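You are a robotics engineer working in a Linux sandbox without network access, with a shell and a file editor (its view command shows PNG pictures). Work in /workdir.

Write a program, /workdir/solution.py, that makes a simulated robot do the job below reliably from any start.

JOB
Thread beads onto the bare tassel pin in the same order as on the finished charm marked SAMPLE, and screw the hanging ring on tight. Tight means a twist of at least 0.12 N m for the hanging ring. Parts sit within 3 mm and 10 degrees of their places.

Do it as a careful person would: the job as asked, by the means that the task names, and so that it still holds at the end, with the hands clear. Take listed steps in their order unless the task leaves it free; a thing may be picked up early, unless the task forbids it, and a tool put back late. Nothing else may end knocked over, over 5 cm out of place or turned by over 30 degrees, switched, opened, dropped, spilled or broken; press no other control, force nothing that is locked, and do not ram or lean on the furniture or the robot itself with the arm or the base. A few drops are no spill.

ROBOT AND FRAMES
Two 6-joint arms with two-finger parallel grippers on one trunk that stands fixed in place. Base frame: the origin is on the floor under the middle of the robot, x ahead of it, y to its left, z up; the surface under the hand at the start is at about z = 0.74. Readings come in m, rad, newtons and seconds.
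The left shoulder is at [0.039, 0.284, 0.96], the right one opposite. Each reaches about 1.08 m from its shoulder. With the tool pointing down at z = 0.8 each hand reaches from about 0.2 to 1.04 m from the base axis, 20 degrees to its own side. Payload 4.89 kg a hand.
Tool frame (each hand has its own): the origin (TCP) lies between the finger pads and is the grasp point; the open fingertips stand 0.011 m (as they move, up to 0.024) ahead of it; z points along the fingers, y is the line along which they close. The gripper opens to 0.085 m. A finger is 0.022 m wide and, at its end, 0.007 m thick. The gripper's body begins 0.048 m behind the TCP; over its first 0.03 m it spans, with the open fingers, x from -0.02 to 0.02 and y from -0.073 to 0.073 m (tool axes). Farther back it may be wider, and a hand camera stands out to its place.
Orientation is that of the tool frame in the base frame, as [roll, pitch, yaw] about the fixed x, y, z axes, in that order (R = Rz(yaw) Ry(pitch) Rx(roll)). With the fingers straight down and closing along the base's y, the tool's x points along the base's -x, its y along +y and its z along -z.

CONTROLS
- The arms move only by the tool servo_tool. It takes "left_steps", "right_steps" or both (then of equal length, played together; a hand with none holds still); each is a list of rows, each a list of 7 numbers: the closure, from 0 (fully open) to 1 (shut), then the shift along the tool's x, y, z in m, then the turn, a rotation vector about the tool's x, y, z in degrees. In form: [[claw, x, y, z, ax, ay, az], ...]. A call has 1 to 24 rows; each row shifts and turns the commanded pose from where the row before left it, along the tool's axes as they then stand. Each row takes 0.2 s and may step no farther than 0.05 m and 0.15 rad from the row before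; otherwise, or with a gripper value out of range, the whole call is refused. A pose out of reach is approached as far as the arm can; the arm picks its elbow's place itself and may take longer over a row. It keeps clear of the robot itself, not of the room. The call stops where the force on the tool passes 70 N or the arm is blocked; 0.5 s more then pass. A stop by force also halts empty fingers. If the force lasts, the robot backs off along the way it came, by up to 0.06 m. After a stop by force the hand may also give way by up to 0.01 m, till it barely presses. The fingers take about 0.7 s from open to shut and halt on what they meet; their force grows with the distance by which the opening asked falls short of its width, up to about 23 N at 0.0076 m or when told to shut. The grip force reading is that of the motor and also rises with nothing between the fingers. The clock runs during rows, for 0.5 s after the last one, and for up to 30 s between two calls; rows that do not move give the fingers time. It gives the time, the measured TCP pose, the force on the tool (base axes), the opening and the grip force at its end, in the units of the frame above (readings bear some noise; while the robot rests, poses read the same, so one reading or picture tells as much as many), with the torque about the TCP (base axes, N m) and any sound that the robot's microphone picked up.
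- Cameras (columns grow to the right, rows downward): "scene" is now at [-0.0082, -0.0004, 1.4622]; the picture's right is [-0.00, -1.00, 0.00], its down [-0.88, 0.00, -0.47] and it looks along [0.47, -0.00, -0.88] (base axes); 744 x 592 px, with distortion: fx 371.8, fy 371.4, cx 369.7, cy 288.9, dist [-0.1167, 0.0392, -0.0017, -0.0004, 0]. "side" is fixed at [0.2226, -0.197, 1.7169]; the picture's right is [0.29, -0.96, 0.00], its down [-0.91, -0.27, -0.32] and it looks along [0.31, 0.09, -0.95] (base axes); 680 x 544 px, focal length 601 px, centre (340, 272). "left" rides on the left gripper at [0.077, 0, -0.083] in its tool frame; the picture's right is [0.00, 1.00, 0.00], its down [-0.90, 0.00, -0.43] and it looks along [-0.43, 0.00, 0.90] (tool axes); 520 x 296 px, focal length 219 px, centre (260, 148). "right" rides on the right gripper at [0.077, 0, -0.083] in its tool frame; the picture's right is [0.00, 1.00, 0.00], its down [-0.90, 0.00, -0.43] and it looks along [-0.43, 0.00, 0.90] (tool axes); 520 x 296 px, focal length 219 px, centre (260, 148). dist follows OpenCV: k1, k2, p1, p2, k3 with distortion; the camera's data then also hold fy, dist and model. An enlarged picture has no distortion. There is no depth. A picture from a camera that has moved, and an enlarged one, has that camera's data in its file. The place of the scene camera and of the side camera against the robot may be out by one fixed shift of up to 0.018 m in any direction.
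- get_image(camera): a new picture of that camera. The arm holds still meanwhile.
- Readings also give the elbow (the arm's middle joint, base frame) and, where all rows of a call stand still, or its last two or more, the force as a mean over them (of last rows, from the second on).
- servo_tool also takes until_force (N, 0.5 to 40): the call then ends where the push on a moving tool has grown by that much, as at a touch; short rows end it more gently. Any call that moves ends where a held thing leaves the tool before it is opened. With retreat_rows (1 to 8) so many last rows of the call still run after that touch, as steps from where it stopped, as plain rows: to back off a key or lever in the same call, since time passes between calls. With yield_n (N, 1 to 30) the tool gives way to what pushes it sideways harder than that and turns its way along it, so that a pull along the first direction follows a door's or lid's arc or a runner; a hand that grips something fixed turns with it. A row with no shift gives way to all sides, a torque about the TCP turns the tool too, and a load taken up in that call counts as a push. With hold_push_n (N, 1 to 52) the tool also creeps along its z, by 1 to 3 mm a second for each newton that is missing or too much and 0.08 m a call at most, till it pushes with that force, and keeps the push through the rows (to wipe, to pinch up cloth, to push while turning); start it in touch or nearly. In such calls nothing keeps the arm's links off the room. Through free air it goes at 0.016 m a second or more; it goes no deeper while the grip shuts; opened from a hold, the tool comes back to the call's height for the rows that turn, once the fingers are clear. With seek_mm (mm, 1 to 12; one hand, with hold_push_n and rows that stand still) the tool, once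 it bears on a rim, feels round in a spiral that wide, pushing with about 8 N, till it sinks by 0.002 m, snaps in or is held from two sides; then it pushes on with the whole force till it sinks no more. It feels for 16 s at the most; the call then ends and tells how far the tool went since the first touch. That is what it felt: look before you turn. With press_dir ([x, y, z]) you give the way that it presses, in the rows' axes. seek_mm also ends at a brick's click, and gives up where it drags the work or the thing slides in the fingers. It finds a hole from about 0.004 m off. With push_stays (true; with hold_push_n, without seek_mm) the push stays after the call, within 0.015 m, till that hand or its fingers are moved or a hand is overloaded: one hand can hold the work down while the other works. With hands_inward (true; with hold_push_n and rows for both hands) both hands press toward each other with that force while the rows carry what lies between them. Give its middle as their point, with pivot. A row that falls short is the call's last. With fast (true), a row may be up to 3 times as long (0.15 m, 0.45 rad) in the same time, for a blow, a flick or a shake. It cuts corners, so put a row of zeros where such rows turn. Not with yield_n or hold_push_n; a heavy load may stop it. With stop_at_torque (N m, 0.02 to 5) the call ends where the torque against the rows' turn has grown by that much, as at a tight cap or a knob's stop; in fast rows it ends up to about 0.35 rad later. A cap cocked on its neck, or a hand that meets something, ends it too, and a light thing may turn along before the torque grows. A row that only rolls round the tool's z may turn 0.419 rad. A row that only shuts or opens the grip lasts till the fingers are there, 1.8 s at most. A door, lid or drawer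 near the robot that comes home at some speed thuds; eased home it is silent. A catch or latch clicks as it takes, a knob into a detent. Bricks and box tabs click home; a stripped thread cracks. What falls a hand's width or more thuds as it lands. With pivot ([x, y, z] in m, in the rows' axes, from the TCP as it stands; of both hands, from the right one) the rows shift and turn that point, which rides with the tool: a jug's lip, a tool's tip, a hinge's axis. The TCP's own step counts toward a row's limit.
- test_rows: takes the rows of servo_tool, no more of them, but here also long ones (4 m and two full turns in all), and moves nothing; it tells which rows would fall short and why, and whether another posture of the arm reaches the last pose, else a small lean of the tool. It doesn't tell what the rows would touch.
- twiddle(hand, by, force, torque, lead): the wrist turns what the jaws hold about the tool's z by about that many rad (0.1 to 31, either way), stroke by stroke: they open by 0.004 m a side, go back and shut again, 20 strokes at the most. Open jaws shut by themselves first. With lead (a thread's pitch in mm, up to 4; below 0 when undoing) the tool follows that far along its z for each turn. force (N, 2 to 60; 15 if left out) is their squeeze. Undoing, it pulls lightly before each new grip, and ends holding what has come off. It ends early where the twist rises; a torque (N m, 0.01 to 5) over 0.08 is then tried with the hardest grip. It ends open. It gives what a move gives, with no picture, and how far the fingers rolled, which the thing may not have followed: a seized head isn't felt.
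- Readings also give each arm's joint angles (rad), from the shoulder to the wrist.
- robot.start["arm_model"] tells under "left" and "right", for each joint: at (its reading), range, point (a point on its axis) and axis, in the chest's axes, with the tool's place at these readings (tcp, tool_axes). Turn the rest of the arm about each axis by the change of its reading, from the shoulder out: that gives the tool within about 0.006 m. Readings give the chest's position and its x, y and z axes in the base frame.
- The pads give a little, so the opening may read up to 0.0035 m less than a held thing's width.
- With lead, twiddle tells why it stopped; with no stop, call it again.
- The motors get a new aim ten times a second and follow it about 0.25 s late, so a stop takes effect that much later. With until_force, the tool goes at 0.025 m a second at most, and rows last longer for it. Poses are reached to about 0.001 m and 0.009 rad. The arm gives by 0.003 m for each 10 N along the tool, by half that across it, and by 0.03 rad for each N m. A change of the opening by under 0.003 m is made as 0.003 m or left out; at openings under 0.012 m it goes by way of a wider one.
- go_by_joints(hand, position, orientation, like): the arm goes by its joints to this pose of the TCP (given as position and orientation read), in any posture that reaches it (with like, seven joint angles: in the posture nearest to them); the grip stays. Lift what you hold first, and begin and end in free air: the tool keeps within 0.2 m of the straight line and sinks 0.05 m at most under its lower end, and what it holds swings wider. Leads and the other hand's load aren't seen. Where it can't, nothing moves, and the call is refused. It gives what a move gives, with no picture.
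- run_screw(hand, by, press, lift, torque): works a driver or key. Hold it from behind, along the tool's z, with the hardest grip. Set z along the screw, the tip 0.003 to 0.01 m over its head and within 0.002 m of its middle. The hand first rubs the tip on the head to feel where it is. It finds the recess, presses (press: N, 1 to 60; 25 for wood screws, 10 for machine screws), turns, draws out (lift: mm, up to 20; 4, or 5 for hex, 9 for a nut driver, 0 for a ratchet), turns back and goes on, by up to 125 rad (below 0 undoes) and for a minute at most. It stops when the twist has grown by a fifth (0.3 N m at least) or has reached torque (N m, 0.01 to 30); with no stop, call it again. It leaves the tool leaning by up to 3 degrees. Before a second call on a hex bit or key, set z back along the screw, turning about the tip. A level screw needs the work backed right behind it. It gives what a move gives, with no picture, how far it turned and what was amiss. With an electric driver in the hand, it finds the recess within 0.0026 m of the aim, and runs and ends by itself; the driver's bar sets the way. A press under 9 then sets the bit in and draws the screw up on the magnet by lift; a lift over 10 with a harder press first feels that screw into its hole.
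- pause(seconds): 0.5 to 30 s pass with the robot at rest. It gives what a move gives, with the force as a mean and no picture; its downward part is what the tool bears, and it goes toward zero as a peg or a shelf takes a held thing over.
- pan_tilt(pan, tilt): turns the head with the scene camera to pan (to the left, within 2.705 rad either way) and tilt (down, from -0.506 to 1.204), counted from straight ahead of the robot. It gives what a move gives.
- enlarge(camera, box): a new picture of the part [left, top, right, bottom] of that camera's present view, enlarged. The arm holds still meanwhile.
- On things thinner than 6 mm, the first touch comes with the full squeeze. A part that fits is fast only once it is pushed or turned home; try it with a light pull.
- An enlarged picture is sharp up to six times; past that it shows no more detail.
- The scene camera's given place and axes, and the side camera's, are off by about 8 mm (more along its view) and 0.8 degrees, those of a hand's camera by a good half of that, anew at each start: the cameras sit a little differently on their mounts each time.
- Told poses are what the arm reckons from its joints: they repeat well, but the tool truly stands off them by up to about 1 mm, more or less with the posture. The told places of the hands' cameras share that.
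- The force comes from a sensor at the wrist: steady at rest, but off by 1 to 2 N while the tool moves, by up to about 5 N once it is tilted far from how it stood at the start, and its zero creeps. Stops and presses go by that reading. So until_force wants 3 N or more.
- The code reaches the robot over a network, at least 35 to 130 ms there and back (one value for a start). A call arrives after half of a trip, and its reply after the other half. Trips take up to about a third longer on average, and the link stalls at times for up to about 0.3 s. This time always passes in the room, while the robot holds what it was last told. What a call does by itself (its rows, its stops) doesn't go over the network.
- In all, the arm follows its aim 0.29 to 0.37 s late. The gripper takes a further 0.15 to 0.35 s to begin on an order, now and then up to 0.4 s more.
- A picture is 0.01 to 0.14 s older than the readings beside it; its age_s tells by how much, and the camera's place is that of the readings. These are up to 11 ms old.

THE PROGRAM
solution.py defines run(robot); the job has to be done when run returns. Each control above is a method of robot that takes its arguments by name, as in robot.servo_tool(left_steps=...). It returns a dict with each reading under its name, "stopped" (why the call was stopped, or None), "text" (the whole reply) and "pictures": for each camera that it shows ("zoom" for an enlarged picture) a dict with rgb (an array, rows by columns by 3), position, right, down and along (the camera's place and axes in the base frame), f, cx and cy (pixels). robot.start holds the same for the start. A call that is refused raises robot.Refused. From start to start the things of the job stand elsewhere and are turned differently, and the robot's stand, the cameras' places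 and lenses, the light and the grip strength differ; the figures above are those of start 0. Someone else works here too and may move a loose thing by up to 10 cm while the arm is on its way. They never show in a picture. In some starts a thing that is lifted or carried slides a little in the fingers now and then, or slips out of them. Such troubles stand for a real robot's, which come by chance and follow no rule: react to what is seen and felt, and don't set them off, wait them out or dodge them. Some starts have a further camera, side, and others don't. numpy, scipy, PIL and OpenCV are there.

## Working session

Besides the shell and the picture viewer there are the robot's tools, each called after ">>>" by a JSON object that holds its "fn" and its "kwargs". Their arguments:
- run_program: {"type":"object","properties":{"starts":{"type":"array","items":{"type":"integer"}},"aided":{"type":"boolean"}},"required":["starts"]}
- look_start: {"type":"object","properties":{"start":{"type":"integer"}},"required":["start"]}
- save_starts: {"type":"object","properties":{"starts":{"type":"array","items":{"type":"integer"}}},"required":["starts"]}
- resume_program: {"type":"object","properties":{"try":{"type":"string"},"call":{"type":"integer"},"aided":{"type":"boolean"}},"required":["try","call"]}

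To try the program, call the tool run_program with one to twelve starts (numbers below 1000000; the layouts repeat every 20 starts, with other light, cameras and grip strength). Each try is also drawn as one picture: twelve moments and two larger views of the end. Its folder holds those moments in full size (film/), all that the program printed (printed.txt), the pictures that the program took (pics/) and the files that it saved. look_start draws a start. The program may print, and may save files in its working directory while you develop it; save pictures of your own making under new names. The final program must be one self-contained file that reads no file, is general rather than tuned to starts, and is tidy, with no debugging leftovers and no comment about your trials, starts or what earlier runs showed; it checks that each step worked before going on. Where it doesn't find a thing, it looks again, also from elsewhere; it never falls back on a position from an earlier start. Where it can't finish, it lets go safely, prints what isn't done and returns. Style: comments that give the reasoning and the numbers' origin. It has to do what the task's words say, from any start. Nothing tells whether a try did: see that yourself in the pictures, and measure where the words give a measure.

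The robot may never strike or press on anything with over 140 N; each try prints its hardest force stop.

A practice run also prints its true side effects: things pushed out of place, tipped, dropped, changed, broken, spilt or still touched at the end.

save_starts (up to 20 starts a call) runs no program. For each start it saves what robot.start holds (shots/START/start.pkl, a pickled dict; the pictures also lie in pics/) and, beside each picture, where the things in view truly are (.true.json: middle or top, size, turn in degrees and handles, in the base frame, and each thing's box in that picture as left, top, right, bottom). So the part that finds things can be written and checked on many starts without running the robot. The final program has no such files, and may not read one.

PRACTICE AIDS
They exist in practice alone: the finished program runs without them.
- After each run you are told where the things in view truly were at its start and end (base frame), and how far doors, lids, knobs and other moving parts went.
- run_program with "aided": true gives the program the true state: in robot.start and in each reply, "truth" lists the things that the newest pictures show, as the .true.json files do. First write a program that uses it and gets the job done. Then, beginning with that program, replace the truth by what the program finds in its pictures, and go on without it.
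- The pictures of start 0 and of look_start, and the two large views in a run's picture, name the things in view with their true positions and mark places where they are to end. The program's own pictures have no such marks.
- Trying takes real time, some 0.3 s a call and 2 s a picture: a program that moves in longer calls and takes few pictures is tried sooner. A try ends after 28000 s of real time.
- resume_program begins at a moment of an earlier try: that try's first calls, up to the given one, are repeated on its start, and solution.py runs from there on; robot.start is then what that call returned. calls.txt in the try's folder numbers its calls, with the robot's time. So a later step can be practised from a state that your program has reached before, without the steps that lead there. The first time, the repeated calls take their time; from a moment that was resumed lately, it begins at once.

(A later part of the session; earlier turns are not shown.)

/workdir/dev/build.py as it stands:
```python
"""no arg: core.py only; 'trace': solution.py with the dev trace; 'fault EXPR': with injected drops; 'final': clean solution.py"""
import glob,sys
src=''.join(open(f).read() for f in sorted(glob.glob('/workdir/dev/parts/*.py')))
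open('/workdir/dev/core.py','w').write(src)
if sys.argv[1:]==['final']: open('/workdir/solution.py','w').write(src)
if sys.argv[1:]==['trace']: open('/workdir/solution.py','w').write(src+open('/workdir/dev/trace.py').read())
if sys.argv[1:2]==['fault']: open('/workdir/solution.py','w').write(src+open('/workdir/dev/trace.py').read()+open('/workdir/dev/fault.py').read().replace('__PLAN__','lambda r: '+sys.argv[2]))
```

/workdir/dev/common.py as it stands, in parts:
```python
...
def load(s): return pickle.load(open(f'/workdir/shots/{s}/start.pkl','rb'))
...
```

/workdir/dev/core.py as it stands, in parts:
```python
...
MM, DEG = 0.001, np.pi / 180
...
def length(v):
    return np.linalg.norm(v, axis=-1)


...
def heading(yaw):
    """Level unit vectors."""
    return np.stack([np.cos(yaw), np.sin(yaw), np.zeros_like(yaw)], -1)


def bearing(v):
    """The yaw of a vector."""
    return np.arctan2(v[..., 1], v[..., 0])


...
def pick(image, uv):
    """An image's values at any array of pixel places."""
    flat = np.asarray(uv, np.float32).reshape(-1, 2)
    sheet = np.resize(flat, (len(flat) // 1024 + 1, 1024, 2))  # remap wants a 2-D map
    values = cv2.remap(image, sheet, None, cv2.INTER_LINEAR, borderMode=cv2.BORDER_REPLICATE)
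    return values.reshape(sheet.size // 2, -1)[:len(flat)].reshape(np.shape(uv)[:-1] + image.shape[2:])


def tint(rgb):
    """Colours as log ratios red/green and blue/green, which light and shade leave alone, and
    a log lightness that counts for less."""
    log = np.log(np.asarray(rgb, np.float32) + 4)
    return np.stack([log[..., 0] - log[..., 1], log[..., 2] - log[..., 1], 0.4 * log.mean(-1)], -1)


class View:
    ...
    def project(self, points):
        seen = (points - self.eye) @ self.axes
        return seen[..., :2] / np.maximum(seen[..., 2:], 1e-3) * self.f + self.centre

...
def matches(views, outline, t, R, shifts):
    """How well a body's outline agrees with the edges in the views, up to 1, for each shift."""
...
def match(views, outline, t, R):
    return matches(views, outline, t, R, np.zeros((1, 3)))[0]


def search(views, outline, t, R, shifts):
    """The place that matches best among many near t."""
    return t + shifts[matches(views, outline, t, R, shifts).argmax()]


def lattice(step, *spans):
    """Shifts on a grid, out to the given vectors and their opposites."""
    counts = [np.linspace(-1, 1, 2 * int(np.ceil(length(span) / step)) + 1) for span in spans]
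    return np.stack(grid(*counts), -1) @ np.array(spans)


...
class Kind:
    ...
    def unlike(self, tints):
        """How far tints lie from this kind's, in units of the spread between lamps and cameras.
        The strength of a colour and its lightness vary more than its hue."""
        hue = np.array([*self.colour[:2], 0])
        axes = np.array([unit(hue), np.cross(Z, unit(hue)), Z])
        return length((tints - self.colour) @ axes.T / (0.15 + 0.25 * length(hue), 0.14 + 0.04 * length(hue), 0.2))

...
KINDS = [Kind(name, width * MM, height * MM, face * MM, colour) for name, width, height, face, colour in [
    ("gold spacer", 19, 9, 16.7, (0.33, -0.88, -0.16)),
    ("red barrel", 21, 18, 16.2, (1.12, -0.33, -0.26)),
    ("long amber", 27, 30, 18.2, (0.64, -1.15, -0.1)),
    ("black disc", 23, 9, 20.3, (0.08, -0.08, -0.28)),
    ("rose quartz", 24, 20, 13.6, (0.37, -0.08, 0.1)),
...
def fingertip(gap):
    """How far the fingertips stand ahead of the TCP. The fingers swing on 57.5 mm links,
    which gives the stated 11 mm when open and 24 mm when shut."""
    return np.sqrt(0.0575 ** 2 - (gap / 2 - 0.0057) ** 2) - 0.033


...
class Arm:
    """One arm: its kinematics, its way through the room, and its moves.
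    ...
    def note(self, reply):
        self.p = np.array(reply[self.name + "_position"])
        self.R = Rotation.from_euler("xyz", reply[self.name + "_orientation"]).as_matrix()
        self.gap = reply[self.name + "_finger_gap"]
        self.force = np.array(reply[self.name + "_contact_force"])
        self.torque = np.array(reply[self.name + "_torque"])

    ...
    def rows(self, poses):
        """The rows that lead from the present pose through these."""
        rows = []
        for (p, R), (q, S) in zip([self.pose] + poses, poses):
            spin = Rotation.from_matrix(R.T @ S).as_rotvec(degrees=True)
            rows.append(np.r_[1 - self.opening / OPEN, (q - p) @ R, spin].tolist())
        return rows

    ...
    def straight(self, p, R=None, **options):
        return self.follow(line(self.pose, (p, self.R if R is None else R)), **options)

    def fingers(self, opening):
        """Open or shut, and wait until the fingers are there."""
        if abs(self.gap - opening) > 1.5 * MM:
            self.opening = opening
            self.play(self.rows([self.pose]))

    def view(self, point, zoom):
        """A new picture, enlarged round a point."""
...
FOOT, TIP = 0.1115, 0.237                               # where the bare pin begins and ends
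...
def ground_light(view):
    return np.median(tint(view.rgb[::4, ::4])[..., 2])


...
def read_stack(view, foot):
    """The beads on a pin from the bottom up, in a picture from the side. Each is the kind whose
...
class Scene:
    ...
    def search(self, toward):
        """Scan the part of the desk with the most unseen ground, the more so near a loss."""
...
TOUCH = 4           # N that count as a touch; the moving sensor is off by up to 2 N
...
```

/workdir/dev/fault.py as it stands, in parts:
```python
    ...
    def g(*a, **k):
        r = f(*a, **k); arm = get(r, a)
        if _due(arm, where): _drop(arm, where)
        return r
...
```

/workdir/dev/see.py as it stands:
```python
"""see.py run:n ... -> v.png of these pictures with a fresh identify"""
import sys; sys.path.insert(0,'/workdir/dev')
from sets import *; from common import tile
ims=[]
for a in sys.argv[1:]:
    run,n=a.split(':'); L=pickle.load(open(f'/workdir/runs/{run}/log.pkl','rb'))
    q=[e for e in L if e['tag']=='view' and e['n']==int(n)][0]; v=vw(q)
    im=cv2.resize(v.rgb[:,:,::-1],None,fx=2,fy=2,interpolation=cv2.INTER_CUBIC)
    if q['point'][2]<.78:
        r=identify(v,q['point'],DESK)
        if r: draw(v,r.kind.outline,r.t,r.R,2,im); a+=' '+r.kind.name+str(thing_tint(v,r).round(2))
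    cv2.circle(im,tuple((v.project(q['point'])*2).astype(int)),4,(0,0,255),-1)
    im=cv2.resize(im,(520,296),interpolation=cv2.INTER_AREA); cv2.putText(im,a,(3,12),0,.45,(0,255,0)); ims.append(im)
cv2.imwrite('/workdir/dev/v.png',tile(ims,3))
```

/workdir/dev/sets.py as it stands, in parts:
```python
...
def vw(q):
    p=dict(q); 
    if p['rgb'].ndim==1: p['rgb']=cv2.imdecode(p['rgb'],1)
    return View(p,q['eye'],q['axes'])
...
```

View /workdir/dev/v.png

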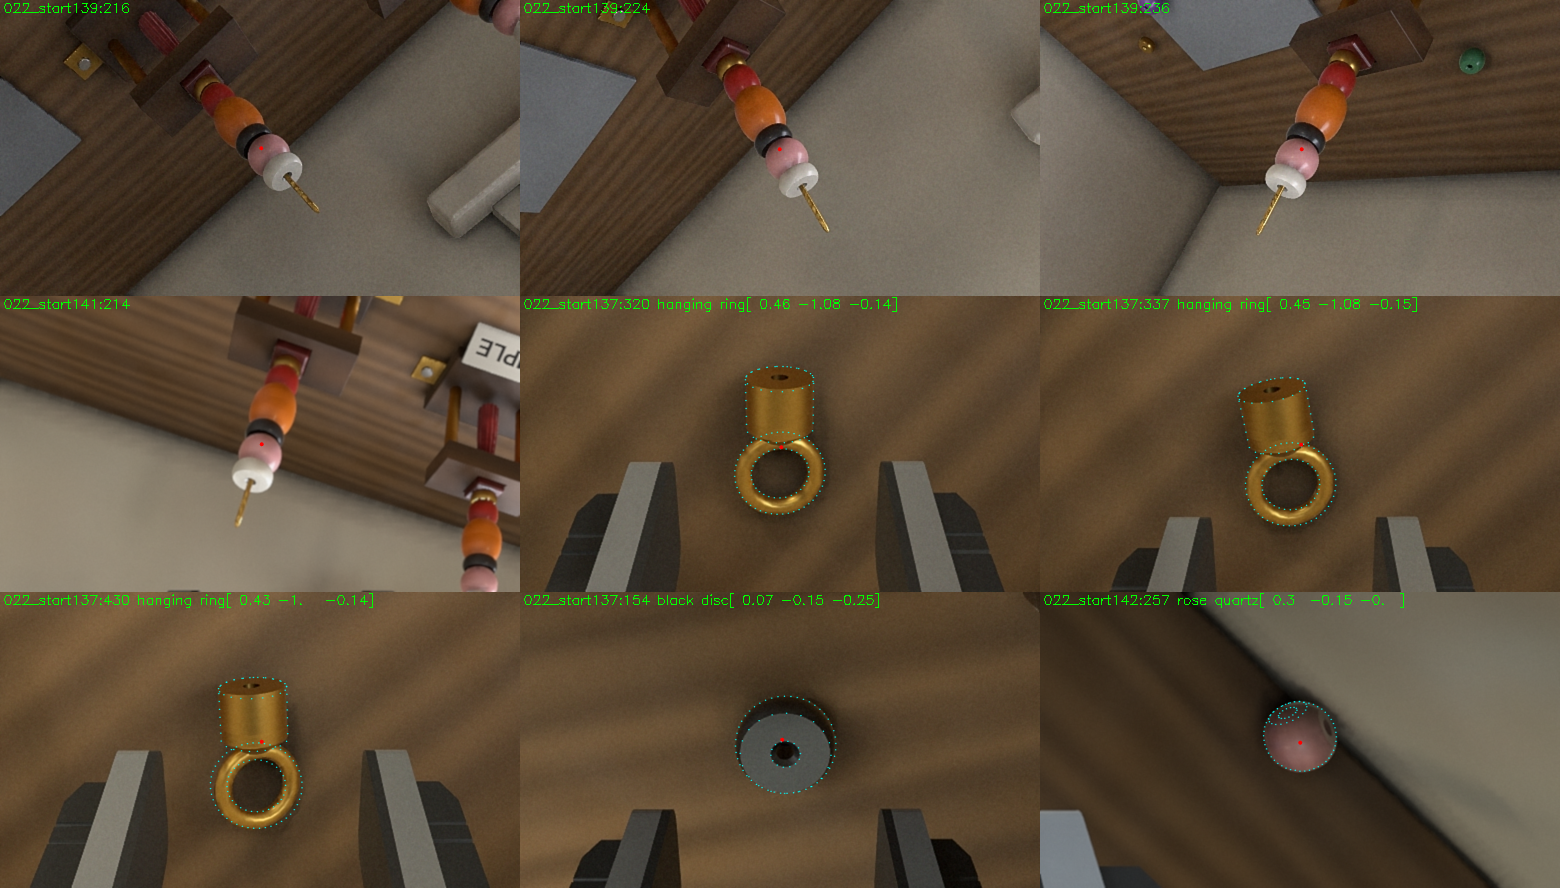

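```bash
cd /workdir; cat dev/sets.py | head -30; cat > dev/t_stack.py <<'E'
import sys; sys.path.insert(0,'/workdir/dev')
from sets import *
import glob,re,json
ORDER=['gold spacer','red barrel','long amber','black disc','rose quartz','white disc','green jade','gold spacer']
def cases():
  for f in sorted(glob.glob('/workdir/runs/0[2-9]*/log.pkl')+glob.glob('/workdir/runs/019*/log.pkl')):
    L=pickle.load(open(f,'rb')); t=None
    for e in L:
        if e['tag']=='view': q=e
        if e['tag']=='say' and e['text'].startswith('settle stand'): t=np.array(json.loads(re.search(r'\[.*\]',e['text'])[0]))/1e3
        if e['tag']=='say' and e['text'].startswith('stack'):
            T=q['truth'] or []; pin=[x for x in T if 'tassel pin' in x['name']]
            sample=not pin or length(np.array(pin[0]['centre'][:2])-t[:2])>.05
            n=8 if sample else sum('bead' in x['name'] and x['centre'][2]>.85 and length(np.array(x['centre'][:2])-t[:2])<.01 for x in T)
            yield f.split('/')[3],q['n'],vw(q),t+FOOT*Z,n,sample
def probe(view,foot,n):
    out=[];light=ground_light(view); facing=bearing(view.eye-foot)
    shifts=lattice(0.4*MM,2*MM*heading(facing+np.pi/2),2*MM*Z); front=heading(facing+np.arange(-50,51,10)*DEG)
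    for k in range(min(n+1,8)):
        options=[]
        for kind in KINDS:
            outline=partial(flank_outline,kind)
            t=search([view],outline,foot+kind.height/2*Z,np.eye(3),shifts)
            skin=t+0.48*kind.width*front+np.outer((-0.2,0,0.2),kind.height*Z)[:,None]
            colour=np.median(tint(pick(view.rgb,view.project(skin))),(0,1))-light*Z
            options.append((match([view],outline,t,np.eye(3))-0.2*kind.unlike(colour),kind,t))
        w,kind,t=max(options,key=lambda o:o[0])
        rod=matches([view],partial(rod_outline,0.002,0.009),foot,np.eye(3),lattice(.3*MM,2*MM*heading(facing+np.pi/2))).max()
        out.append((w,rod,kind.name)); foot=np.r_[t[:2],foot[2]+kind.height]
    return out
if __name__=='__main__':
  real=[];ph=[];bad=0;N=0
  for run,c,v,foot,n,sample in cases():
    got=[k.name for k in read_stack(v,foot)]; N+=1
    if got!=ORDER[:n]: bad+=1; print('WRONG',run,c,n,[g[:3] for g in got])
    if len(sys.argv)>1:
        o=probe(v,foot,n); real+=[x[:2] for x in o[:n]]
        if n<8: print(run,c,n,'next',np.round(o[-1][:2],2),o[-1][2])
  print(bad,'of',N)
  if real: real=np.array(real); print('real worth',np.percentile(real[:,0],[0,1,5,50]).round(2),'rod',np.percentile(real[:,1],[50,95,99,100]).round(2),'diff',np.percentile(real[:,0]-real[:,1],[0,1,5,50]).round(2))
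E
python dev/t_stack.py probe; grep -ho "tilt [0-9]*/[0-9]*" runs/02[0-2]*/trace.txt | cut -d/ -f2 | sort -n | uniq -c | tr '\n' ';'
```

```text
"""collect close-ups and in-hand pictures of traced runs: sets.py 'GLOB' ... -> /tmp/sets.pkl"""
import sys; sys.path.insert(0,'/workdir/dev')
from rec import *; import glob
BY={k.name:k for k in KINDS+[RING]}
def nm(t): return t['name'].replace(' bead','')
def collect(globs):
    close,held=[],[]
    for run in sorted(sum((glob.glob('/workdir/runs/'+g) for g in globs),[])):
        try: L=pickle.load(open(run+'/log.pkl','rb'))
        except FileNotFoundError: continue
        q=None
        for e in L:
            if e['tag']=='view': q=e; q['run']=run.split('/')[-1]
            elif not q or not q.get('truth'): continue
            elif e['tag']=='say' and e['text'].startswith('identify') and e['n']==q['n']:
                T=[t for t in q['truth'] if nm(t) in BY and length((np.array(t['centre'])-q['point'])[:2])<.016 and abs(t['centre'][2]-q['point'][2])<.013]
                T.sort(key=lambda t:length(np.array(t['centre'])-q['point']))
                close.append((q,T[0] if T else None))
            elif e['tag']=='held':
                pos=q['p']+q['R']@np.array([0,0,.02]); T=[t for t in q['truth'] if nm(t)==e['kind']]
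                if T: held.append((q,e,min(T,key=lambda t:length(np.array(t['centre'])-pos))))
    return close,held
def vw(q):
    p=dict(q); 
    if p['rgb'].ndim==1: p['rgb']=cv2.imdecode(p['rgb'],1)
    return View(p,q['eye'],q['axes'])
if __name__=='__main__':
    S=collect(sys.argv[1:]); pickle.dump(S,open('/tmp/sets.pkl','wb')); print(len(S[0]),sum(t is not None for _,t in S[0]),len(S[1]))
WRONG 019_start8 275 8 []
020_start117 205 7 next [-0.21  0.59] rose quartz
021_start121 221 7 next [-0.11  0.76] green jade
021_start121 225 7 next [-0.1  0.8] white disc
021_start125 94 2 next [-0.24  0.5 ] red barrel
021_start125 98 2 next [-0.15  0.43] red barrel
021_start129 121 3 next [0.03 0.43] gold spacer
021_start129 125 3 next [0.07 0.72] gold spacer
021_start134 215 7 next [-0.17  0.75] rose quartz
021_start134 219 7 next [-0.14  0.76] white disc
022_start129 120 3 next [0.03 0.46] gold spacer
022_start129 124 3 next [0.05 0.72] gold spacer
022_start129 322 7 next [-0.25  0.73] rose quartz
022_start129 326 7 next [-0.22  0.75] rose quartz
022_start136 96 2 next [-0.1   0.27] red barrel
022_start136 100 2 next [-0.31  0.52] red barrel
022_start136 406 7 next [-0.17  0.81] rose quartz
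022_start136 410 7 next [-0.13  0.83] white disc
022_start137 114 2 next [-0.13  0.56] red barrel
022_start137 118 2 next [-0.36  0.37] red barrel
022_start139 96 2 next [-0.2   0.14] red barrel
022_start139 100 2 next [-0.26  0.51] red barrel
WRONG 022_start139 216 6 ['gol', 'red', 'lon', 'bla', 'ros', 'whi', 'whi']
022_start139 216 6 next [0.3  0.75] white disc
WRONG 022_start139 220 6 ['gol', 'red', 'lon', 'bla', 'ros', 'whi', 'whi']
022_start139 220 6 next [0.28 0.86] white disc
WRONG 022_start139 224 6 ['gol', 'red', 'lon', 'bla', 'ros', 'whi', 'whi']
022_start139 224 6 next [0.29 0.87] white disc
WRONG 022_start139 230 6 ['gol', 'red', 'lon', 'bla', 'ros', 'whi', 'whi']
022_start139 230 6 next [0.29 0.6 ] white disc
022_start139 236 6 next [0.1  0.65] white disc
022_start141 85 2 next [-0.17  0.5 ] red barrel
022_start141 89 2 next [-0.27  0.4 ] red barrel
WRONG 022_start141 214 6 ['gol', 'red', 'lon', 'bla', 'ros', 'whi', 'whi']
022_start141 214 6 next [0.38 0.73] white disc
WRONG 022_start141 218 6 ['gol', 'red', 'lon', 'bla', 'ros', 'whi', 'whi']
022_start141 218 6 next [0.34 0.73] white disc
WRONG 022_start141 222 6 ['gol', 'red', 'lon', 'bla', 'ros', 'whi', 'whi']
022_start141 222 6 next [0.29 0.81] white disc
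WRONG 022_start141 228 6 ['gol', 'red', 'lon', 'bla', 'ros', 'whi', 'whi']
022_start141 228 6 next [0.3  0.65] white disc
022_start141 234 6 next [0.11 0.61] white disc
022_start142 93 2 next [-0.13  0.32] red barrel
022_start142 97 2 next [-0.27  0.43] red barrel
022_start142 182 4 next [0.15 0.72] black disc
022_start142 186 4 next [0.12 0.37] black disc
022_start142 212 4 next [0.12 0.47] black disc
9 of 144
real worth [0.22 0.36 0.43 0.68] rod [-0.22  0.12  0.21  0.46] diff [0.31 0.39 0.56 0.88]
    906 0;    134 1;     32 2;     18 3;      4 4;      1 5;      2 19;      1 20;      3 23;     10 51;      3 95;      1 98;      1 102;     24 104;      1 179;      1 180;
```

```bash
cd /workdir; grep -A3 "== grip hanging" runs/022_start129/trace.txt runs/022_start136/trace.txt | cut -c14-190; grep -A32 "the ring is not" runs/022_start136/trace.txt | cut -c1-170 | grep -v "identify None"; grep -A7 NUDGE runs/022*/trace.txt | grep "NUDGE\|STOP\|identify [^N]" | cut -c10-150
```

```text
t129/trace.txt:[370 t=422] == grip hanging ring right lean 0 way 1.0 open 12.0 [0.0, 0.0, 19.6] [-0.1, 0.7, 1.6, 0.0, 0.0, 1.4]
t129/trace.txt-[370 t=422] fingers 27.0 27.1 z 811.0 F [0.5 0.4 0.6] Tz -0.01
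t129/trace.txt-[374 t=429] fingers 0 14.9 z 765.4 F [0.1 0.4 0.4] Tz -0.03
t129/trace.txt-[375 t=429] held hanging ring [-0.4, 0.3, 19.6] moved [-0.2, -0.1, -0.0] turned [-0.4  0.   0. ] 0.73

t129/trace.txt:[393 t=450] == grip hanging ring right lean 0 way 1.0 open 12.0 [0.0, 0.0, 19.6] [0.1, 0.7, 1.7, 0.0, 0.0, 1.7]
t129/trace.txt-[393 t=450] fingers 27.0 26.7 z 810.1 F [0.3 0.4 0.4] Tz -0.03
t129/trace.txt-[397 t=457] fingers 0 14.9 z 764.8 F [0.4 0.3 0.6] Tz -0.03
t129/trace.txt-[398 t=457] held hanging ring [-0.1, 0.1, 18.9] moved [0.1, -0.1, 0.0] turned [0.1 1.9 0.2] 0.73

t136/trace.txt:[440 t=494] == grip hanging ring right lean 0 way 1.0 open 12.0 [0.0, 0.0, 19.6] [0.9, 0.8, 1.4, 0.0, 0.0, 0.1]
t136/trace.txt-[440 t=494] fingers 27.0 26.7 z 810.8 F [0.4 0.4 0.5] Tz 0.0
t136/trace.txt-[444 t=501] fingers 0 14.8 z 765.8 F [0.4 0.5 0.8] Tz 0.01
t136/trace.txt-[445 t=501] held hanging ring [-0.0, 0.0, 19.9] moved [-0.2, -0.1, -0.0] turned [ 0.7 -0.2  0.1] 0.78

t136/trace.txt:[463 t=523] == grip hanging ring right lean 0 way 1.0 open 12.0 [0.0, 0.0, 19.6] [0.8, 0.8, 1.5, 0.0, 0.0, 0.4]
t136/trace.txt-[463 t=523] fingers 27.0 26.7 z 811.1 F [0.3 0.1 0.7] Tz 0.02
t136/trace.txt-[467 t=530] fingers 0 14.8 z 765.3 F [0.3 0.1 1.1] Tz 0.02
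t136/trace.txt-[468 t=530] held hanging ring [1.2, 0.0, 19.4] moved [0.6, 0.2, -0.0] turned [0.1 2.1 0.2] 0.72

t136/trace.txt:[506 t=577] == grip hanging ring right lean 40 way 0.77 open 7.0 [-7.8, -1.5, 30.2] [0.0, 0.6, 2.4, 0.2, 0.7, -1.3]
t136/trace.txt-[506 t=577] fingers 28.0 28.0 z 801.5 F [0.4 0.1 0.4] Tz 0.04
t136/trace.txt-[510 t=585] fingers 0 18.3 z 766.1 F [ 0.7 -0.3  0.2] Tz 0.07
t136/trace.txt-[511 t=585] held hanging ring [-7.7, -1.0, 29.5] moved [0.7, 0.8, -0.6] turned [-1.2 -0.2 -0.6] 0.64
[490 t=559] TROUBLE in screw Trouble('the ring is not on the pin')
[493 t=561] settle stand_outline [537.7, -60.3, 740.0] 0.56
[494 t=561] stack ['gold ', 'red b', 'long ', 'black', 'rose ', 'white', 'green', 'gold ']
[498 t=566] identify hanging ring [488.0, -92.0, 750.0] tilt 77/104 err [0.3, -0.2, 0.1]
[501 t=570] fingers 28.0 28.0 z 1071.2 F [0.  0.1 0.2] Tz 0.0
[506 t=577] identify hanging ring [482.8, -96.0, 746.6] tilt 77/104 err [-0.2, -1.1, -0.1]
[506 t=577] == grip hanging ring right lean 40 way 0.77 open 7.0 [-7.8, -1.5, 30.2] [0.0, 0.6, 2.4, 0.2, 0.7, -1.3]
[506 t=577] fingers 28.0 28.0 z 801.5 F [0.4 0.1 0.4] Tz 0.04
[510 t=585] fingers 0 18.3 z 766.1 F [ 0.7 -0.3  0.2] Tz 0.07
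[511 t=585] held hanging ring [-7.7, -1.0, 29.5] moved [0.7, 0.8, -0.6] turned [-1.2 -0.2 -0.6] 0.64
[511 t=585]    inspect True tilt 76/104 err [-0.9, -1.9, -0.1]
[516 t=595] tip [537.6, -59.4, 977.0] moved [1.2, -1.7] 0.61 0
[519 t=596] held hanging ring [-7.6, -0.7, 29.5] moved [0.0, 0.3, -0.0] turned [-1.4  0.5 -0.9] 0.52
[519 t=596]    inspect True tilt 2/1 err [0.8, -0.6, 1.0]
[520 t=599] STOP stopped in row 11 (right hand): the force on the tool changed by as much as was asked; the commanded pose now 
[520 t=599] entered -1.8 F [0.9 0.1 0.2]
[524 t=602] tip [532.3, -61.8, 977.0] moved [-5.3, -2.4] 0.48 0
[527 t=603] held hanging ring [-8.8, 0.0, 31.1] moved [-0.0, 0.8, 0.0] turned [-0. -0.  0.] 0.0
[527 t=603]    inspect False tilt 0/0 err [-5.8, -1.9, 16.4]
[527 t=603] NOT LINED UP
[530 t=607] tip [531.1, -62.1, 977.0] moved [-1.2, -0.3] 0.52 0
[533 t=608] held hanging ring [-8.8, 0.0, 31.1] moved [0.0, 0.8, 0.0] turned [ 0.  0. -0.] 0.0
[533 t=608]    inspect False tilt 0/0 err [-6.9, -3.1, 16.7]
[533 t=608] NOT LINED UP
[536 t=609] tip [531.4, -61.6, 977.0] moved [0.2, 0.5] 0.49 0
[539 t=610] held hanging ring [-8.8, 0.0, 31.1] moved [0.0, 0.8, 0.0] turned [-0.  0.  0.] 0.0
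[539 t=610]    inspect False tilt 0/1 err [-6.9, -2.7, 17.1]
[539 t=610] NOT LINED UP
[539 t=610] TROUBLE in put_on Trouble('the hanging ring could not be put over the tip as it was held')
[539 t=610] fingers 0 0.0 z 1019.0 F [0.5 0.3 1.1] Tz 0.05
[540 t=612] fingers 28.0 28.0 z 1019.1 F [0.5 0.7 1.2] Tz 0.08
start129/trace.txt:[284 t=305] NUDGE green jade [392.1, -211.4, 747.0]
start129/trace.txt-[297 t=341] identify purple amethyst [546.0, -318.0, 750.0] tilt 0/0 err [-1.3, -1.3, 0.0]
start129/trace.txt-[298 t=341] identify green jade [394.0, -166.0, 750.0] tilt 0/0 err [-0.5, -1.5, 0.0]
start129/trace.txt-[299 t=341] identify blue barrel [484.0, -254.0, 750.0] tilt 0/0 err [-0.6, -2.1, -0.0]
start136/trace.txt:[211 t=215] NUDGE black disc [355.2, -175.1, 744.4]
start136/trace.txt-[224 t=250] identify purple amethyst [496.0, -318.0, 750.0] tilt 0/0 err [-0.3, -0.4, 0.0]
start136/trace.txt-[225 t=250] identify blue barrel [434.0, -252.0, 750.0] tilt 0/0 err [0.1, -0.8, -0.0]
start136/trace.txt-[226 t=250] identify gold spacer [464.0, -106.0, 750.0] tilt 0/0 err [0.1, -0.6, 0.5]
start136/trace.txt-[227 t=250] identify white disc [328.0, -150.0, 750.0] tilt 0/0 err [-300.8, -145.0, 0.5]
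start136/trace.txt-[228 t=250] identify rose quartz [382.0, -110.0, 750.0] tilt 0/0 err [-0.5, -0.4, 0.0]
start137/trace.txt:[76 t=62] NUDGE red barrel [462.6, -436.1, 749.0]
start137/trace.txt-[87 t=91] identify purple amethyst [598.0, -364.0, 750.0] tilt 0/0 err [0.4, -0.4, 0.0]
start137/trace.txt-[88 t=91] identify long amber [564.0, -468.0, 750.0] tilt 0/0 err [0.8, -0.4, 0.0]
start137/trace.txt-[89 t=91] identify red barrel [436.0, -402.0, 750.0] tilt 0/0 err [0.8, -0.6, 0.0]
start137/trace.txt-[94 t=96] identify red barrel [436.8, -401.6, 749.0] tilt 0/0 err [-0.0, 0.1, -0.1]
start139/trace.txt:[107 t=90] NUDGE long amber [559.6, 86.2, 755.0]
start139/trace.txt-[121 t=133] identify long amber [604.0, 92.0, 750.0] tilt 0/0 err [0.3, 0.2, 0.0]
start139/trace.txt-[122 t=133] identify black disc [668.0, 38.0, 750.0] tilt 0/0 err [0.7, -0.8, 0.5]
start139/trace.txt-[123 t=133] identify hanging ring [624.0, 20.0, 750.0] tilt 0/0 err [0.5, -0.3, 0.2]
start139/trace.txt-[128 t=138] identify long amber [603.3, 91.2, 755.0] tilt 0/0 err [-0.2, 0.0, 0.0]
start141/trace.txt:[123 t=122] NUDGE black disc [601.2, -99.1, 744.4]
start141/trace.txt-[136 t=158] identify green jade [648.0, 48.0, 750.0] tilt 0/0 err [1.1, -0.8, 0.0]
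start141/trace.txt-[137 t=158] identify white disc [758.0, -62.0, 750.0] tilt 0/0 err [1.0, -1.2, 0.5]
start141/trace.txt-[138 t=158] identify black disc [558.0, -132.0, 750.0] tilt 0/0 err [0.9, -0.5, 0.4]
start141/trace.txt-[139 t=158] identify gold spacer [560.0, -86.0, 750.0] tilt 0/0 err [0.8, -1.1, 0.5]
start141/trace.txt-[140 t=158] identify rose quartz [750.0, 4.0, 750.0] tilt 0/0 err [1.2, -0.9, 0.0]
start142/trace.txt:[126 t=126] NUDGE black disc [484.5, -368.5, 744.4]
start142/trace.txt-[140 t=164] identify purple amethyst [628.0, -290.0, 750.0] tilt 0/0 err [1.7, -1.3, 0.0]
start142/trace.txt-[141 t=164] identify white disc [708.0, -426.0, 750.0] tilt 0/0 err [2.4, -1.1, 0.6]
start142/trace.txt-[142 t=164] identify black disc [446.0, -358.0, 750.0] tilt 0/0 err [1.6, -1.4, 0.5]
start142/trace.txt-[147 t=170] identify black disc [446.6, -358.4, 744.5] tilt 0/0 err [-0.2, -0.8, 0.5]
start142/trace.txt:[303 t=321] NUDGE rose quartz [886.6, -138.6, 752.0]
start142/trace.txt-[307 t=328] identify rose quartz [886.0, -140.0, 750.0] tilt 89/51 err [-0.2, -0.0, 1.0]
start142/trace.txt:[307 t=328] NUDGE rose quartz [886.8, -139.0, 752.0]
start142/trace.txt-[311 t=333] identify rose quartz [886.0, -138.0, 750.0] tilt 87/51 err [-0.2, -0.3, 1.0]
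start142/trace.txt:[311 t=333] NUDGE rose quartz [886.8, -139.3, 752.0]
start142/trace.txt-[315 t=338] identify rose quartz [886.0, -140.0, 750.0] tilt 87/51 err [-0.5, -0.4, 1.0]
start142/trace.txt:[315 t=338] NUDGE rose quartz [886.5, -139.4, 752.0]
start142/trace.txt-[319 t=343] identify rose quartz [886.0, -140.0, 750.0] tilt 88/51 err [-0.3, -0.2, 1.0]
start142/trace.txt:[319 t=343] NUDGE rose quartz [886.7, -139.2, 752.0]
start142/trace.txt-[323 t=348] identify rose quartz [886.0, -140.0, 750.0] tilt 86/51 err [-0.1, -0.2, 1.1]
start142/trace.txt:[323 t=348] NUDGE rose quartz [886.9, -139.2, 752.1]
start142/trace.txt-[327 t=353] identify rose quartz [886.0, -140.0, 750.0] tilt 86/51 err [-0.4, -0.7, 1.1]
start142/trace.txt:[327 t=353] NUDGE rose quartz [886.6, -139.7, 752.1]
start142/trace.txt-[331 t=358] identify rose quartz [886.0, -140.0, 750.0] tilt 86/51 err [0.7, 0.2, 1.0]
start142/trace.txt:[331 t=358] NUDGE rose quartz [887.7, -138.8, 752.0]
start142/trace.txt-[335 t=363] identify rose quartz [886.0, -140.0, 750.0] tilt 87/51 err [-0.3, -1.1, 1.0]
start142/trace.txt:[335 t=363] NUDGE rose quartz [886.7, -140.1, 752.0]
```

```bash
cd /workdir; grep -n "disc" runs/022_start136/trace.txt | grep identify | cut -c1-130 | head -20; python dev/see.py 022_start136:227 022_start136:211 2>&1 | tail -1; python dev/see.py 022_start136:227; python dev/build.py; cp dev/core.py solution.py; cat >> solution.py <<'E'

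def run(robot):
    arm = Arm(robot, 'right'); arm.opening = 0.033
    def show(tag): print(tag, (arm.p*1e3).round(1), 'corner', round((arm.p[2] + fingertip(arm.gap)*arm.R[2,2] - .011*abs(arm.R[2,0]))*1e3,1), round(arm.gap*1e3,1), arm.force)
    show('start'); p0 = arm.p.copy()
    arm.opening = 0
    r = robot.servo_tool(right_steps=arm.rows([arm.pose])); arm.note(r); show('shut'); print(r['text'][:300], '...', r['text'][-300:])
    arm.opening = .033
    r = robot.servo_tool(right_steps=arm.rows([arm.pose])); arm.note(r); show('open')
    r = robot.servo_tool(right_steps=arm.rows([arm.pose])); arm.note(r); show('still')
    r = robot.servo_tool(right_steps=arm.rows([(arm.p+.02*Z, arm.R)])); arm.note(r); show('up 20')
E
```

```text
16:[37 t=22] identify black disc [354.0, -174.0, 750.0] tilt 0/0 err [-0.1, 0.5, 0.4]
19:[43 t=28] identify white disc [628.0, -4.0, 750.0] tilt 0/0 err [0.7, -0.2, 0.5]
81:[134 t=134] identify white disc [356.0, -174.0, 750.0] tilt 0/0 err [-274.9, -169.5, 0.5]
86:[148 t=145] identify white disc [630.0, -6.0, 750.0] tilt 0/0 err [0.5, -0.0, 0.5]
92:[211 t=215] identify black disc [354.0, -176.0, 750.0] tilt 0/0 err [1.2, -0.1, 0.4]
99:[227 t=250] identify white disc [328.0, -150.0, 750.0] tilt 0/0 err [-300.8, -145.0, 0.5]
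105:[244 t=269] identify white disc [630.0, -6.0, 750.0] tilt 0/0 err [0.9, 0.3, 0.5]
114:[303 t=321] identify black disc [326.0, -150.0, 750.0] tilt 0/0 err [-0.9, -0.5, 0.4]
116:[308 t=327] identify black disc [328.1, -149.5, 744.4] tilt 0/0 err [-0.8, -0.4, 0.3]
129:[325 t=351] identify black disc [537.3, -61.4, 913.0] tilt 0/0 err [-0.2, -0.6, -0.1]
147:[360 t=395] identify white disc [630.0, -6.0, 750.0] tilt 0/0 err [0.6, -0.1, 0.5]
150:[366 t=402] identify white disc [629.6, -5.1, 744.5] tilt 0/0 err [0.1, -0.2, 0.5]
163:[383 t=424] identify white disc [538.0, -60.3, 942.0] tilt 0/0 err [0.2, -0.2, 0.0]
```

View /workdir/dev/v.png

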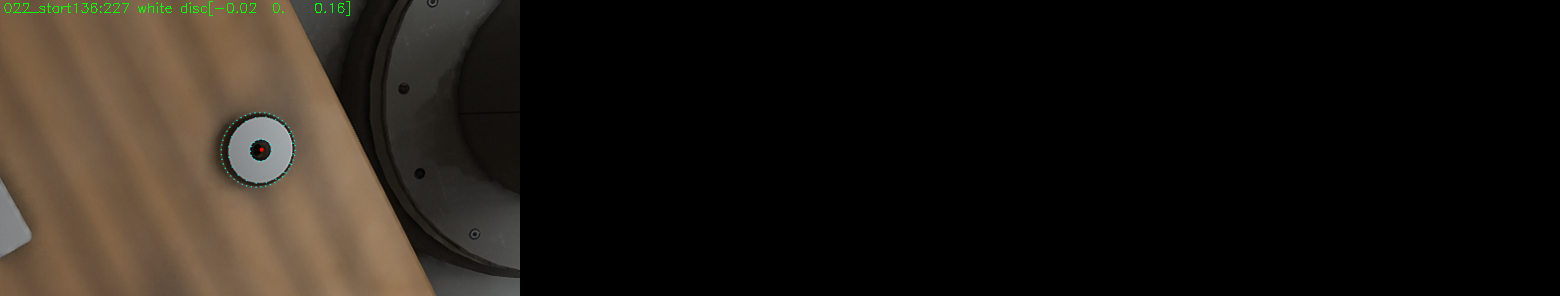

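>>> {"fn": "resume_program", "kwargs": {"try": "runs/022_start137", "call": 341, "aided": true}}

```text
start 137: the program ran to its end; ended at 394 s after 4 calls; force stops 0; side effects: none; picture: runs/023_start137/film.png
truly, at the start (base frame, m): gold spacer bead middle [0.545, 0.002, 0.744], turned 8.0 degrees; red barrel bead middle [0.462, -0.435, 0.749], turned -115.0 degrees; long amber bead middle [0.563, -0.468, 0.755], turned 71.0 degrees; black disc bead middle [0.588, -0.007, 0.744], turned -154.0 degrees; rose quartz bead middle [0.795, -0.216, 0.75], turned -41.0 degrees; white disc bead middle [0.528, -0.152, 0.744], turned 35.0 degrees; green jade bead middle [0.5, 0.026, 0.747], turned -87.0 degrees; gold spacer bead middle [0.497, -0.102, 0.744], turned -59.0 degrees; hanging ring middle [0.714, -0.079, 0.757], turned 155.0 degrees; finished charm middle [0.698, 0.06, 0.885], turned -90.0 degrees; blue barrel bead middle [0.534, -0.302, 0.755], turned 90.0 degrees; tassel pin middle [0.638, -0.11, 0.871], turned -90.0 degrees; paper clip box middle [0.578, 0.29, 0.76], turned -86.0 degrees; staple box middle [0.483, 0.29, 0.759], turned -95.0 degrees; purple amethyst bead middle [0.596, -0.366, 0.756], turned 90.0 degrees; rubber band tin middle [0.673, 0.29, 0.761], turned -93.0 degrees
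truly, at the end (base frame, m): gold spacer bead middle [0.638, -0.111, 0.856], turned -8.0 degrees; red barrel bead middle [0.638, -0.11, 0.87], turned -97.0 degrees; long amber bead middle [0.637, -0.11, 0.894], turned 130.0 degrees; black disc bead middle [0.638, -0.11, 0.913], turned 136.0 degrees; rose quartz bead middle [0.638, -0.111, 0.927], turned -31.0 degrees; white disc bead middle [0.638, -0.11, 0.942], turned 51.0 degrees; green jade bead middle [0.638, -0.111, 0.953], turned -104.0 degrees; gold spacer bead middle [0.638, -0.111, 0.965], turned -68.0 degrees; hanging ring middle [0.744, -0.09, 0.746], turned 64.0 degrees; tassel pin middle [0.638, -0.11, 0.871], turned -90.0 degrees; finished charm middle [0.698, 0.06, 0.885], turned -90.0 degrees; bead board middle [0.598, -0.305, 0.743], turned -90.0 degrees; blue barrel bead middle [0.534, -0.302, 0.755], turned 90.0 degrees; purple amethyst bead middle [0.596, -0.366, 0.756], turned 90.0 degrees; rubber band tin middle [0.673, 0.29, 0.761], turned -93.0 degrees; paper clip box middle [0.578, 0.29, 0.76], turned -86.0 degrees
start [749.2 -89.7 767.9] corner 742.1 32.8 [-0.1 -0.5  1. ]
shut [750.4 -89.1 772.7] corner 745.9 7.6 [-1.  -0.3  9.9]
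time_s: 389.2
left_position: [0.3278, 0.2863, 1.3688]
left_orientation: [-3.14, 0.197, -3.141]
left_contact_force: [0.3, -0.1, 0.2]
left_mean force: [-0.1, -0.13, 0.11]
left_torque: [0.03, 0.03, -0.01]
left_finger_gap: 0.0853
left_finger_force: 0.0
left_joint angles: [-0.003, -0.45, 0.0, 1.349, 1.09 ... angles: [0.19, 0.974, 0.0, 1.058, 1.777, 1.319, 0.756]
right_elbow: [0.4039, -0.3469, 1.199]
right joints allow a turn about the tool's z of: [2.269, -3.665]
chest position: [-0.0002, -0.0001, 0.96]
chest axes: [[1.0, 0.0, 0.0003], [0.0, 1.0, 0.0], [-0.0003, 0.0, 1.0]]
head pan, tilt: [-0.34, 0.738]
open [749.7 -87.8 773.8] corner 747.9 32.8 [-0.1 -0.6 -0.2]
still [749.7 -87.8 773.8] corner 747.9 32.8 [ 0.3 -0.5  0.1]
up 20 [748.8 -89.6 787.5] corner 761.7 32.8 [-0.7 -1.4  0.3]
```

```bash
cd /workdir; cp dev/core.py solution.py; cat >> solution.py <<'E'

def run(robot):
    arm = Arm(robot, 'right'); arm.opening = 0.033
    def show(tag): print(tag, (arm.p*1e3).round(1), 'corner', round((arm.p[2] + fingertip(arm.gap)*arm.R[2,2] - .011*abs(arm.R[2,0]))*1e3,1), round(arm.gap*1e3,1), arm.force)
    show('start')
    print(arm.straight(arm.p - 4*MM*Z, step=.001, until_force=TOUCH)); show('touch')
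    arm.fingers(0); show('shut')
    v = arm.view(arm.p + arm.R @ (0,0,.02), 3)
    arm.straight(arm.p + .03*Z, step=.008); show('up')
E
```

```text
(no output)
```

>>> {"fn": "resume_program", "kwargs": {"try": "runs/022_start137", "call": 341, "aided": true}}

```text
start 137: the program crashed; ended at 391 s after 2 calls; force stops 0; side effects: charm ring is still touched; picture: runs/024_start137/film.png
truly, at the start (base frame, m): gold spacer bead middle [0.545, 0.002, 0.744], turned 8.0 degrees; red barrel bead middle [0.462, -0.435, 0.749], turned -115.0 degrees; long amber bead middle [0.563, -0.468, 0.755], turned 71.0 degrees; black disc bead middle [0.588, -0.007, 0.744], turned -154.0 degrees; rose quartz bead middle [0.795, -0.216, 0.75], turned -41.0 degrees; white disc bead middle [0.528, -0.152, 0.744], turned 35.0 degrees; green jade bead middle [0.5, 0.026, 0.747], turned -87.0 degrees; gold spacer bead middle [0.497, -0.102, 0.744], turned -59.0 degrees; hanging ring middle [0.714, -0.079, 0.757], turned 155.0 degrees; finished charm middle [0.698, 0.06, 0.885], turned -90.0 degrees; blue barrel bead middle [0.534, -0.302, 0.755], turned 90.0 degrees; tassel pin middle [0.638, -0.11, 0.871], turned -90.0 degrees; paper clip box middle [0.578, 0.29, 0.76], turned -86.0 degrees; staple box middle [0.483, 0.29, 0.759], turned -95.0 degrees; purple amethyst bead middle [0.596, -0.366, 0.756], turned 90.0 degrees; rubber band tin middle [0.673, 0.29, 0.761], turned -93.0 degrees
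truly, at the end (base frame, m): red barrel bead middle [0.638, -0.11, 0.87], turned -97.0 degrees; long amber bead middle [0.637, -0.11, 0.894], turned 130.0 degrees; black disc bead middle [0.638, -0.11, 0.913], turned 136.0 degrees; rose quartz bead middle [0.638, -0.111, 0.927], turned -31.0 degrees; white disc bead middle [0.638, -0.11, 0.942], turned 51.0 degrees; green jade bead middle [0.638, -0.111, 0.953], turned -104.0 degrees; gold spacer bead middle [0.638, -0.111, 0.965], turned -68.0 degrees; hanging ring middle [0.744, -0.087, 0.746], turned 58.0 degrees; tassel pin middle [0.638, -0.11, 0.871], turned -90.0 degrees; finished charm middle [0.698, 0.06, 0.885], turned -90.0 degrees; bead board middle [0.598, -0.305, 0.743], turned -90.0 degrees; blue barrel bead middle [0.534, -0.302, 0.755], turned 90.0 degrees; purple amethyst bead middle [0.596, -0.366, 0.756], turned 90.0 degrees; rubber band tin middle [0.673, 0.29, 0.761], turned -93.0 degrees; paper clip box middle [0.578, 0.29, 0.76], turned -86.0 degrees
start [749.2 -89.7 767.9] corner 742.1 32.8 [-0.1 -0.5  1. ]
False
touch [749.5 -89.7 765.4] corner 739.6 32.8 [-1.4 -1.7  4.5]
shut [749.5 -90.2 766.3] corner 739.6 18.4 [-0.3 -2.1  7.6]
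Traceback (most recent call last):
  File "solution.py", line 1755, in run
    v = arm.view(arm.p + arm.R @ (0,0,.02), 3)
  File "solution.py", line 647, in view
    told = self.robot.start["pictures"][self.name]
           ~~~~~~~~~~~~~~~~~~~~~~~~~~~~^^^^^^^^^^^
KeyError: 'right'
```

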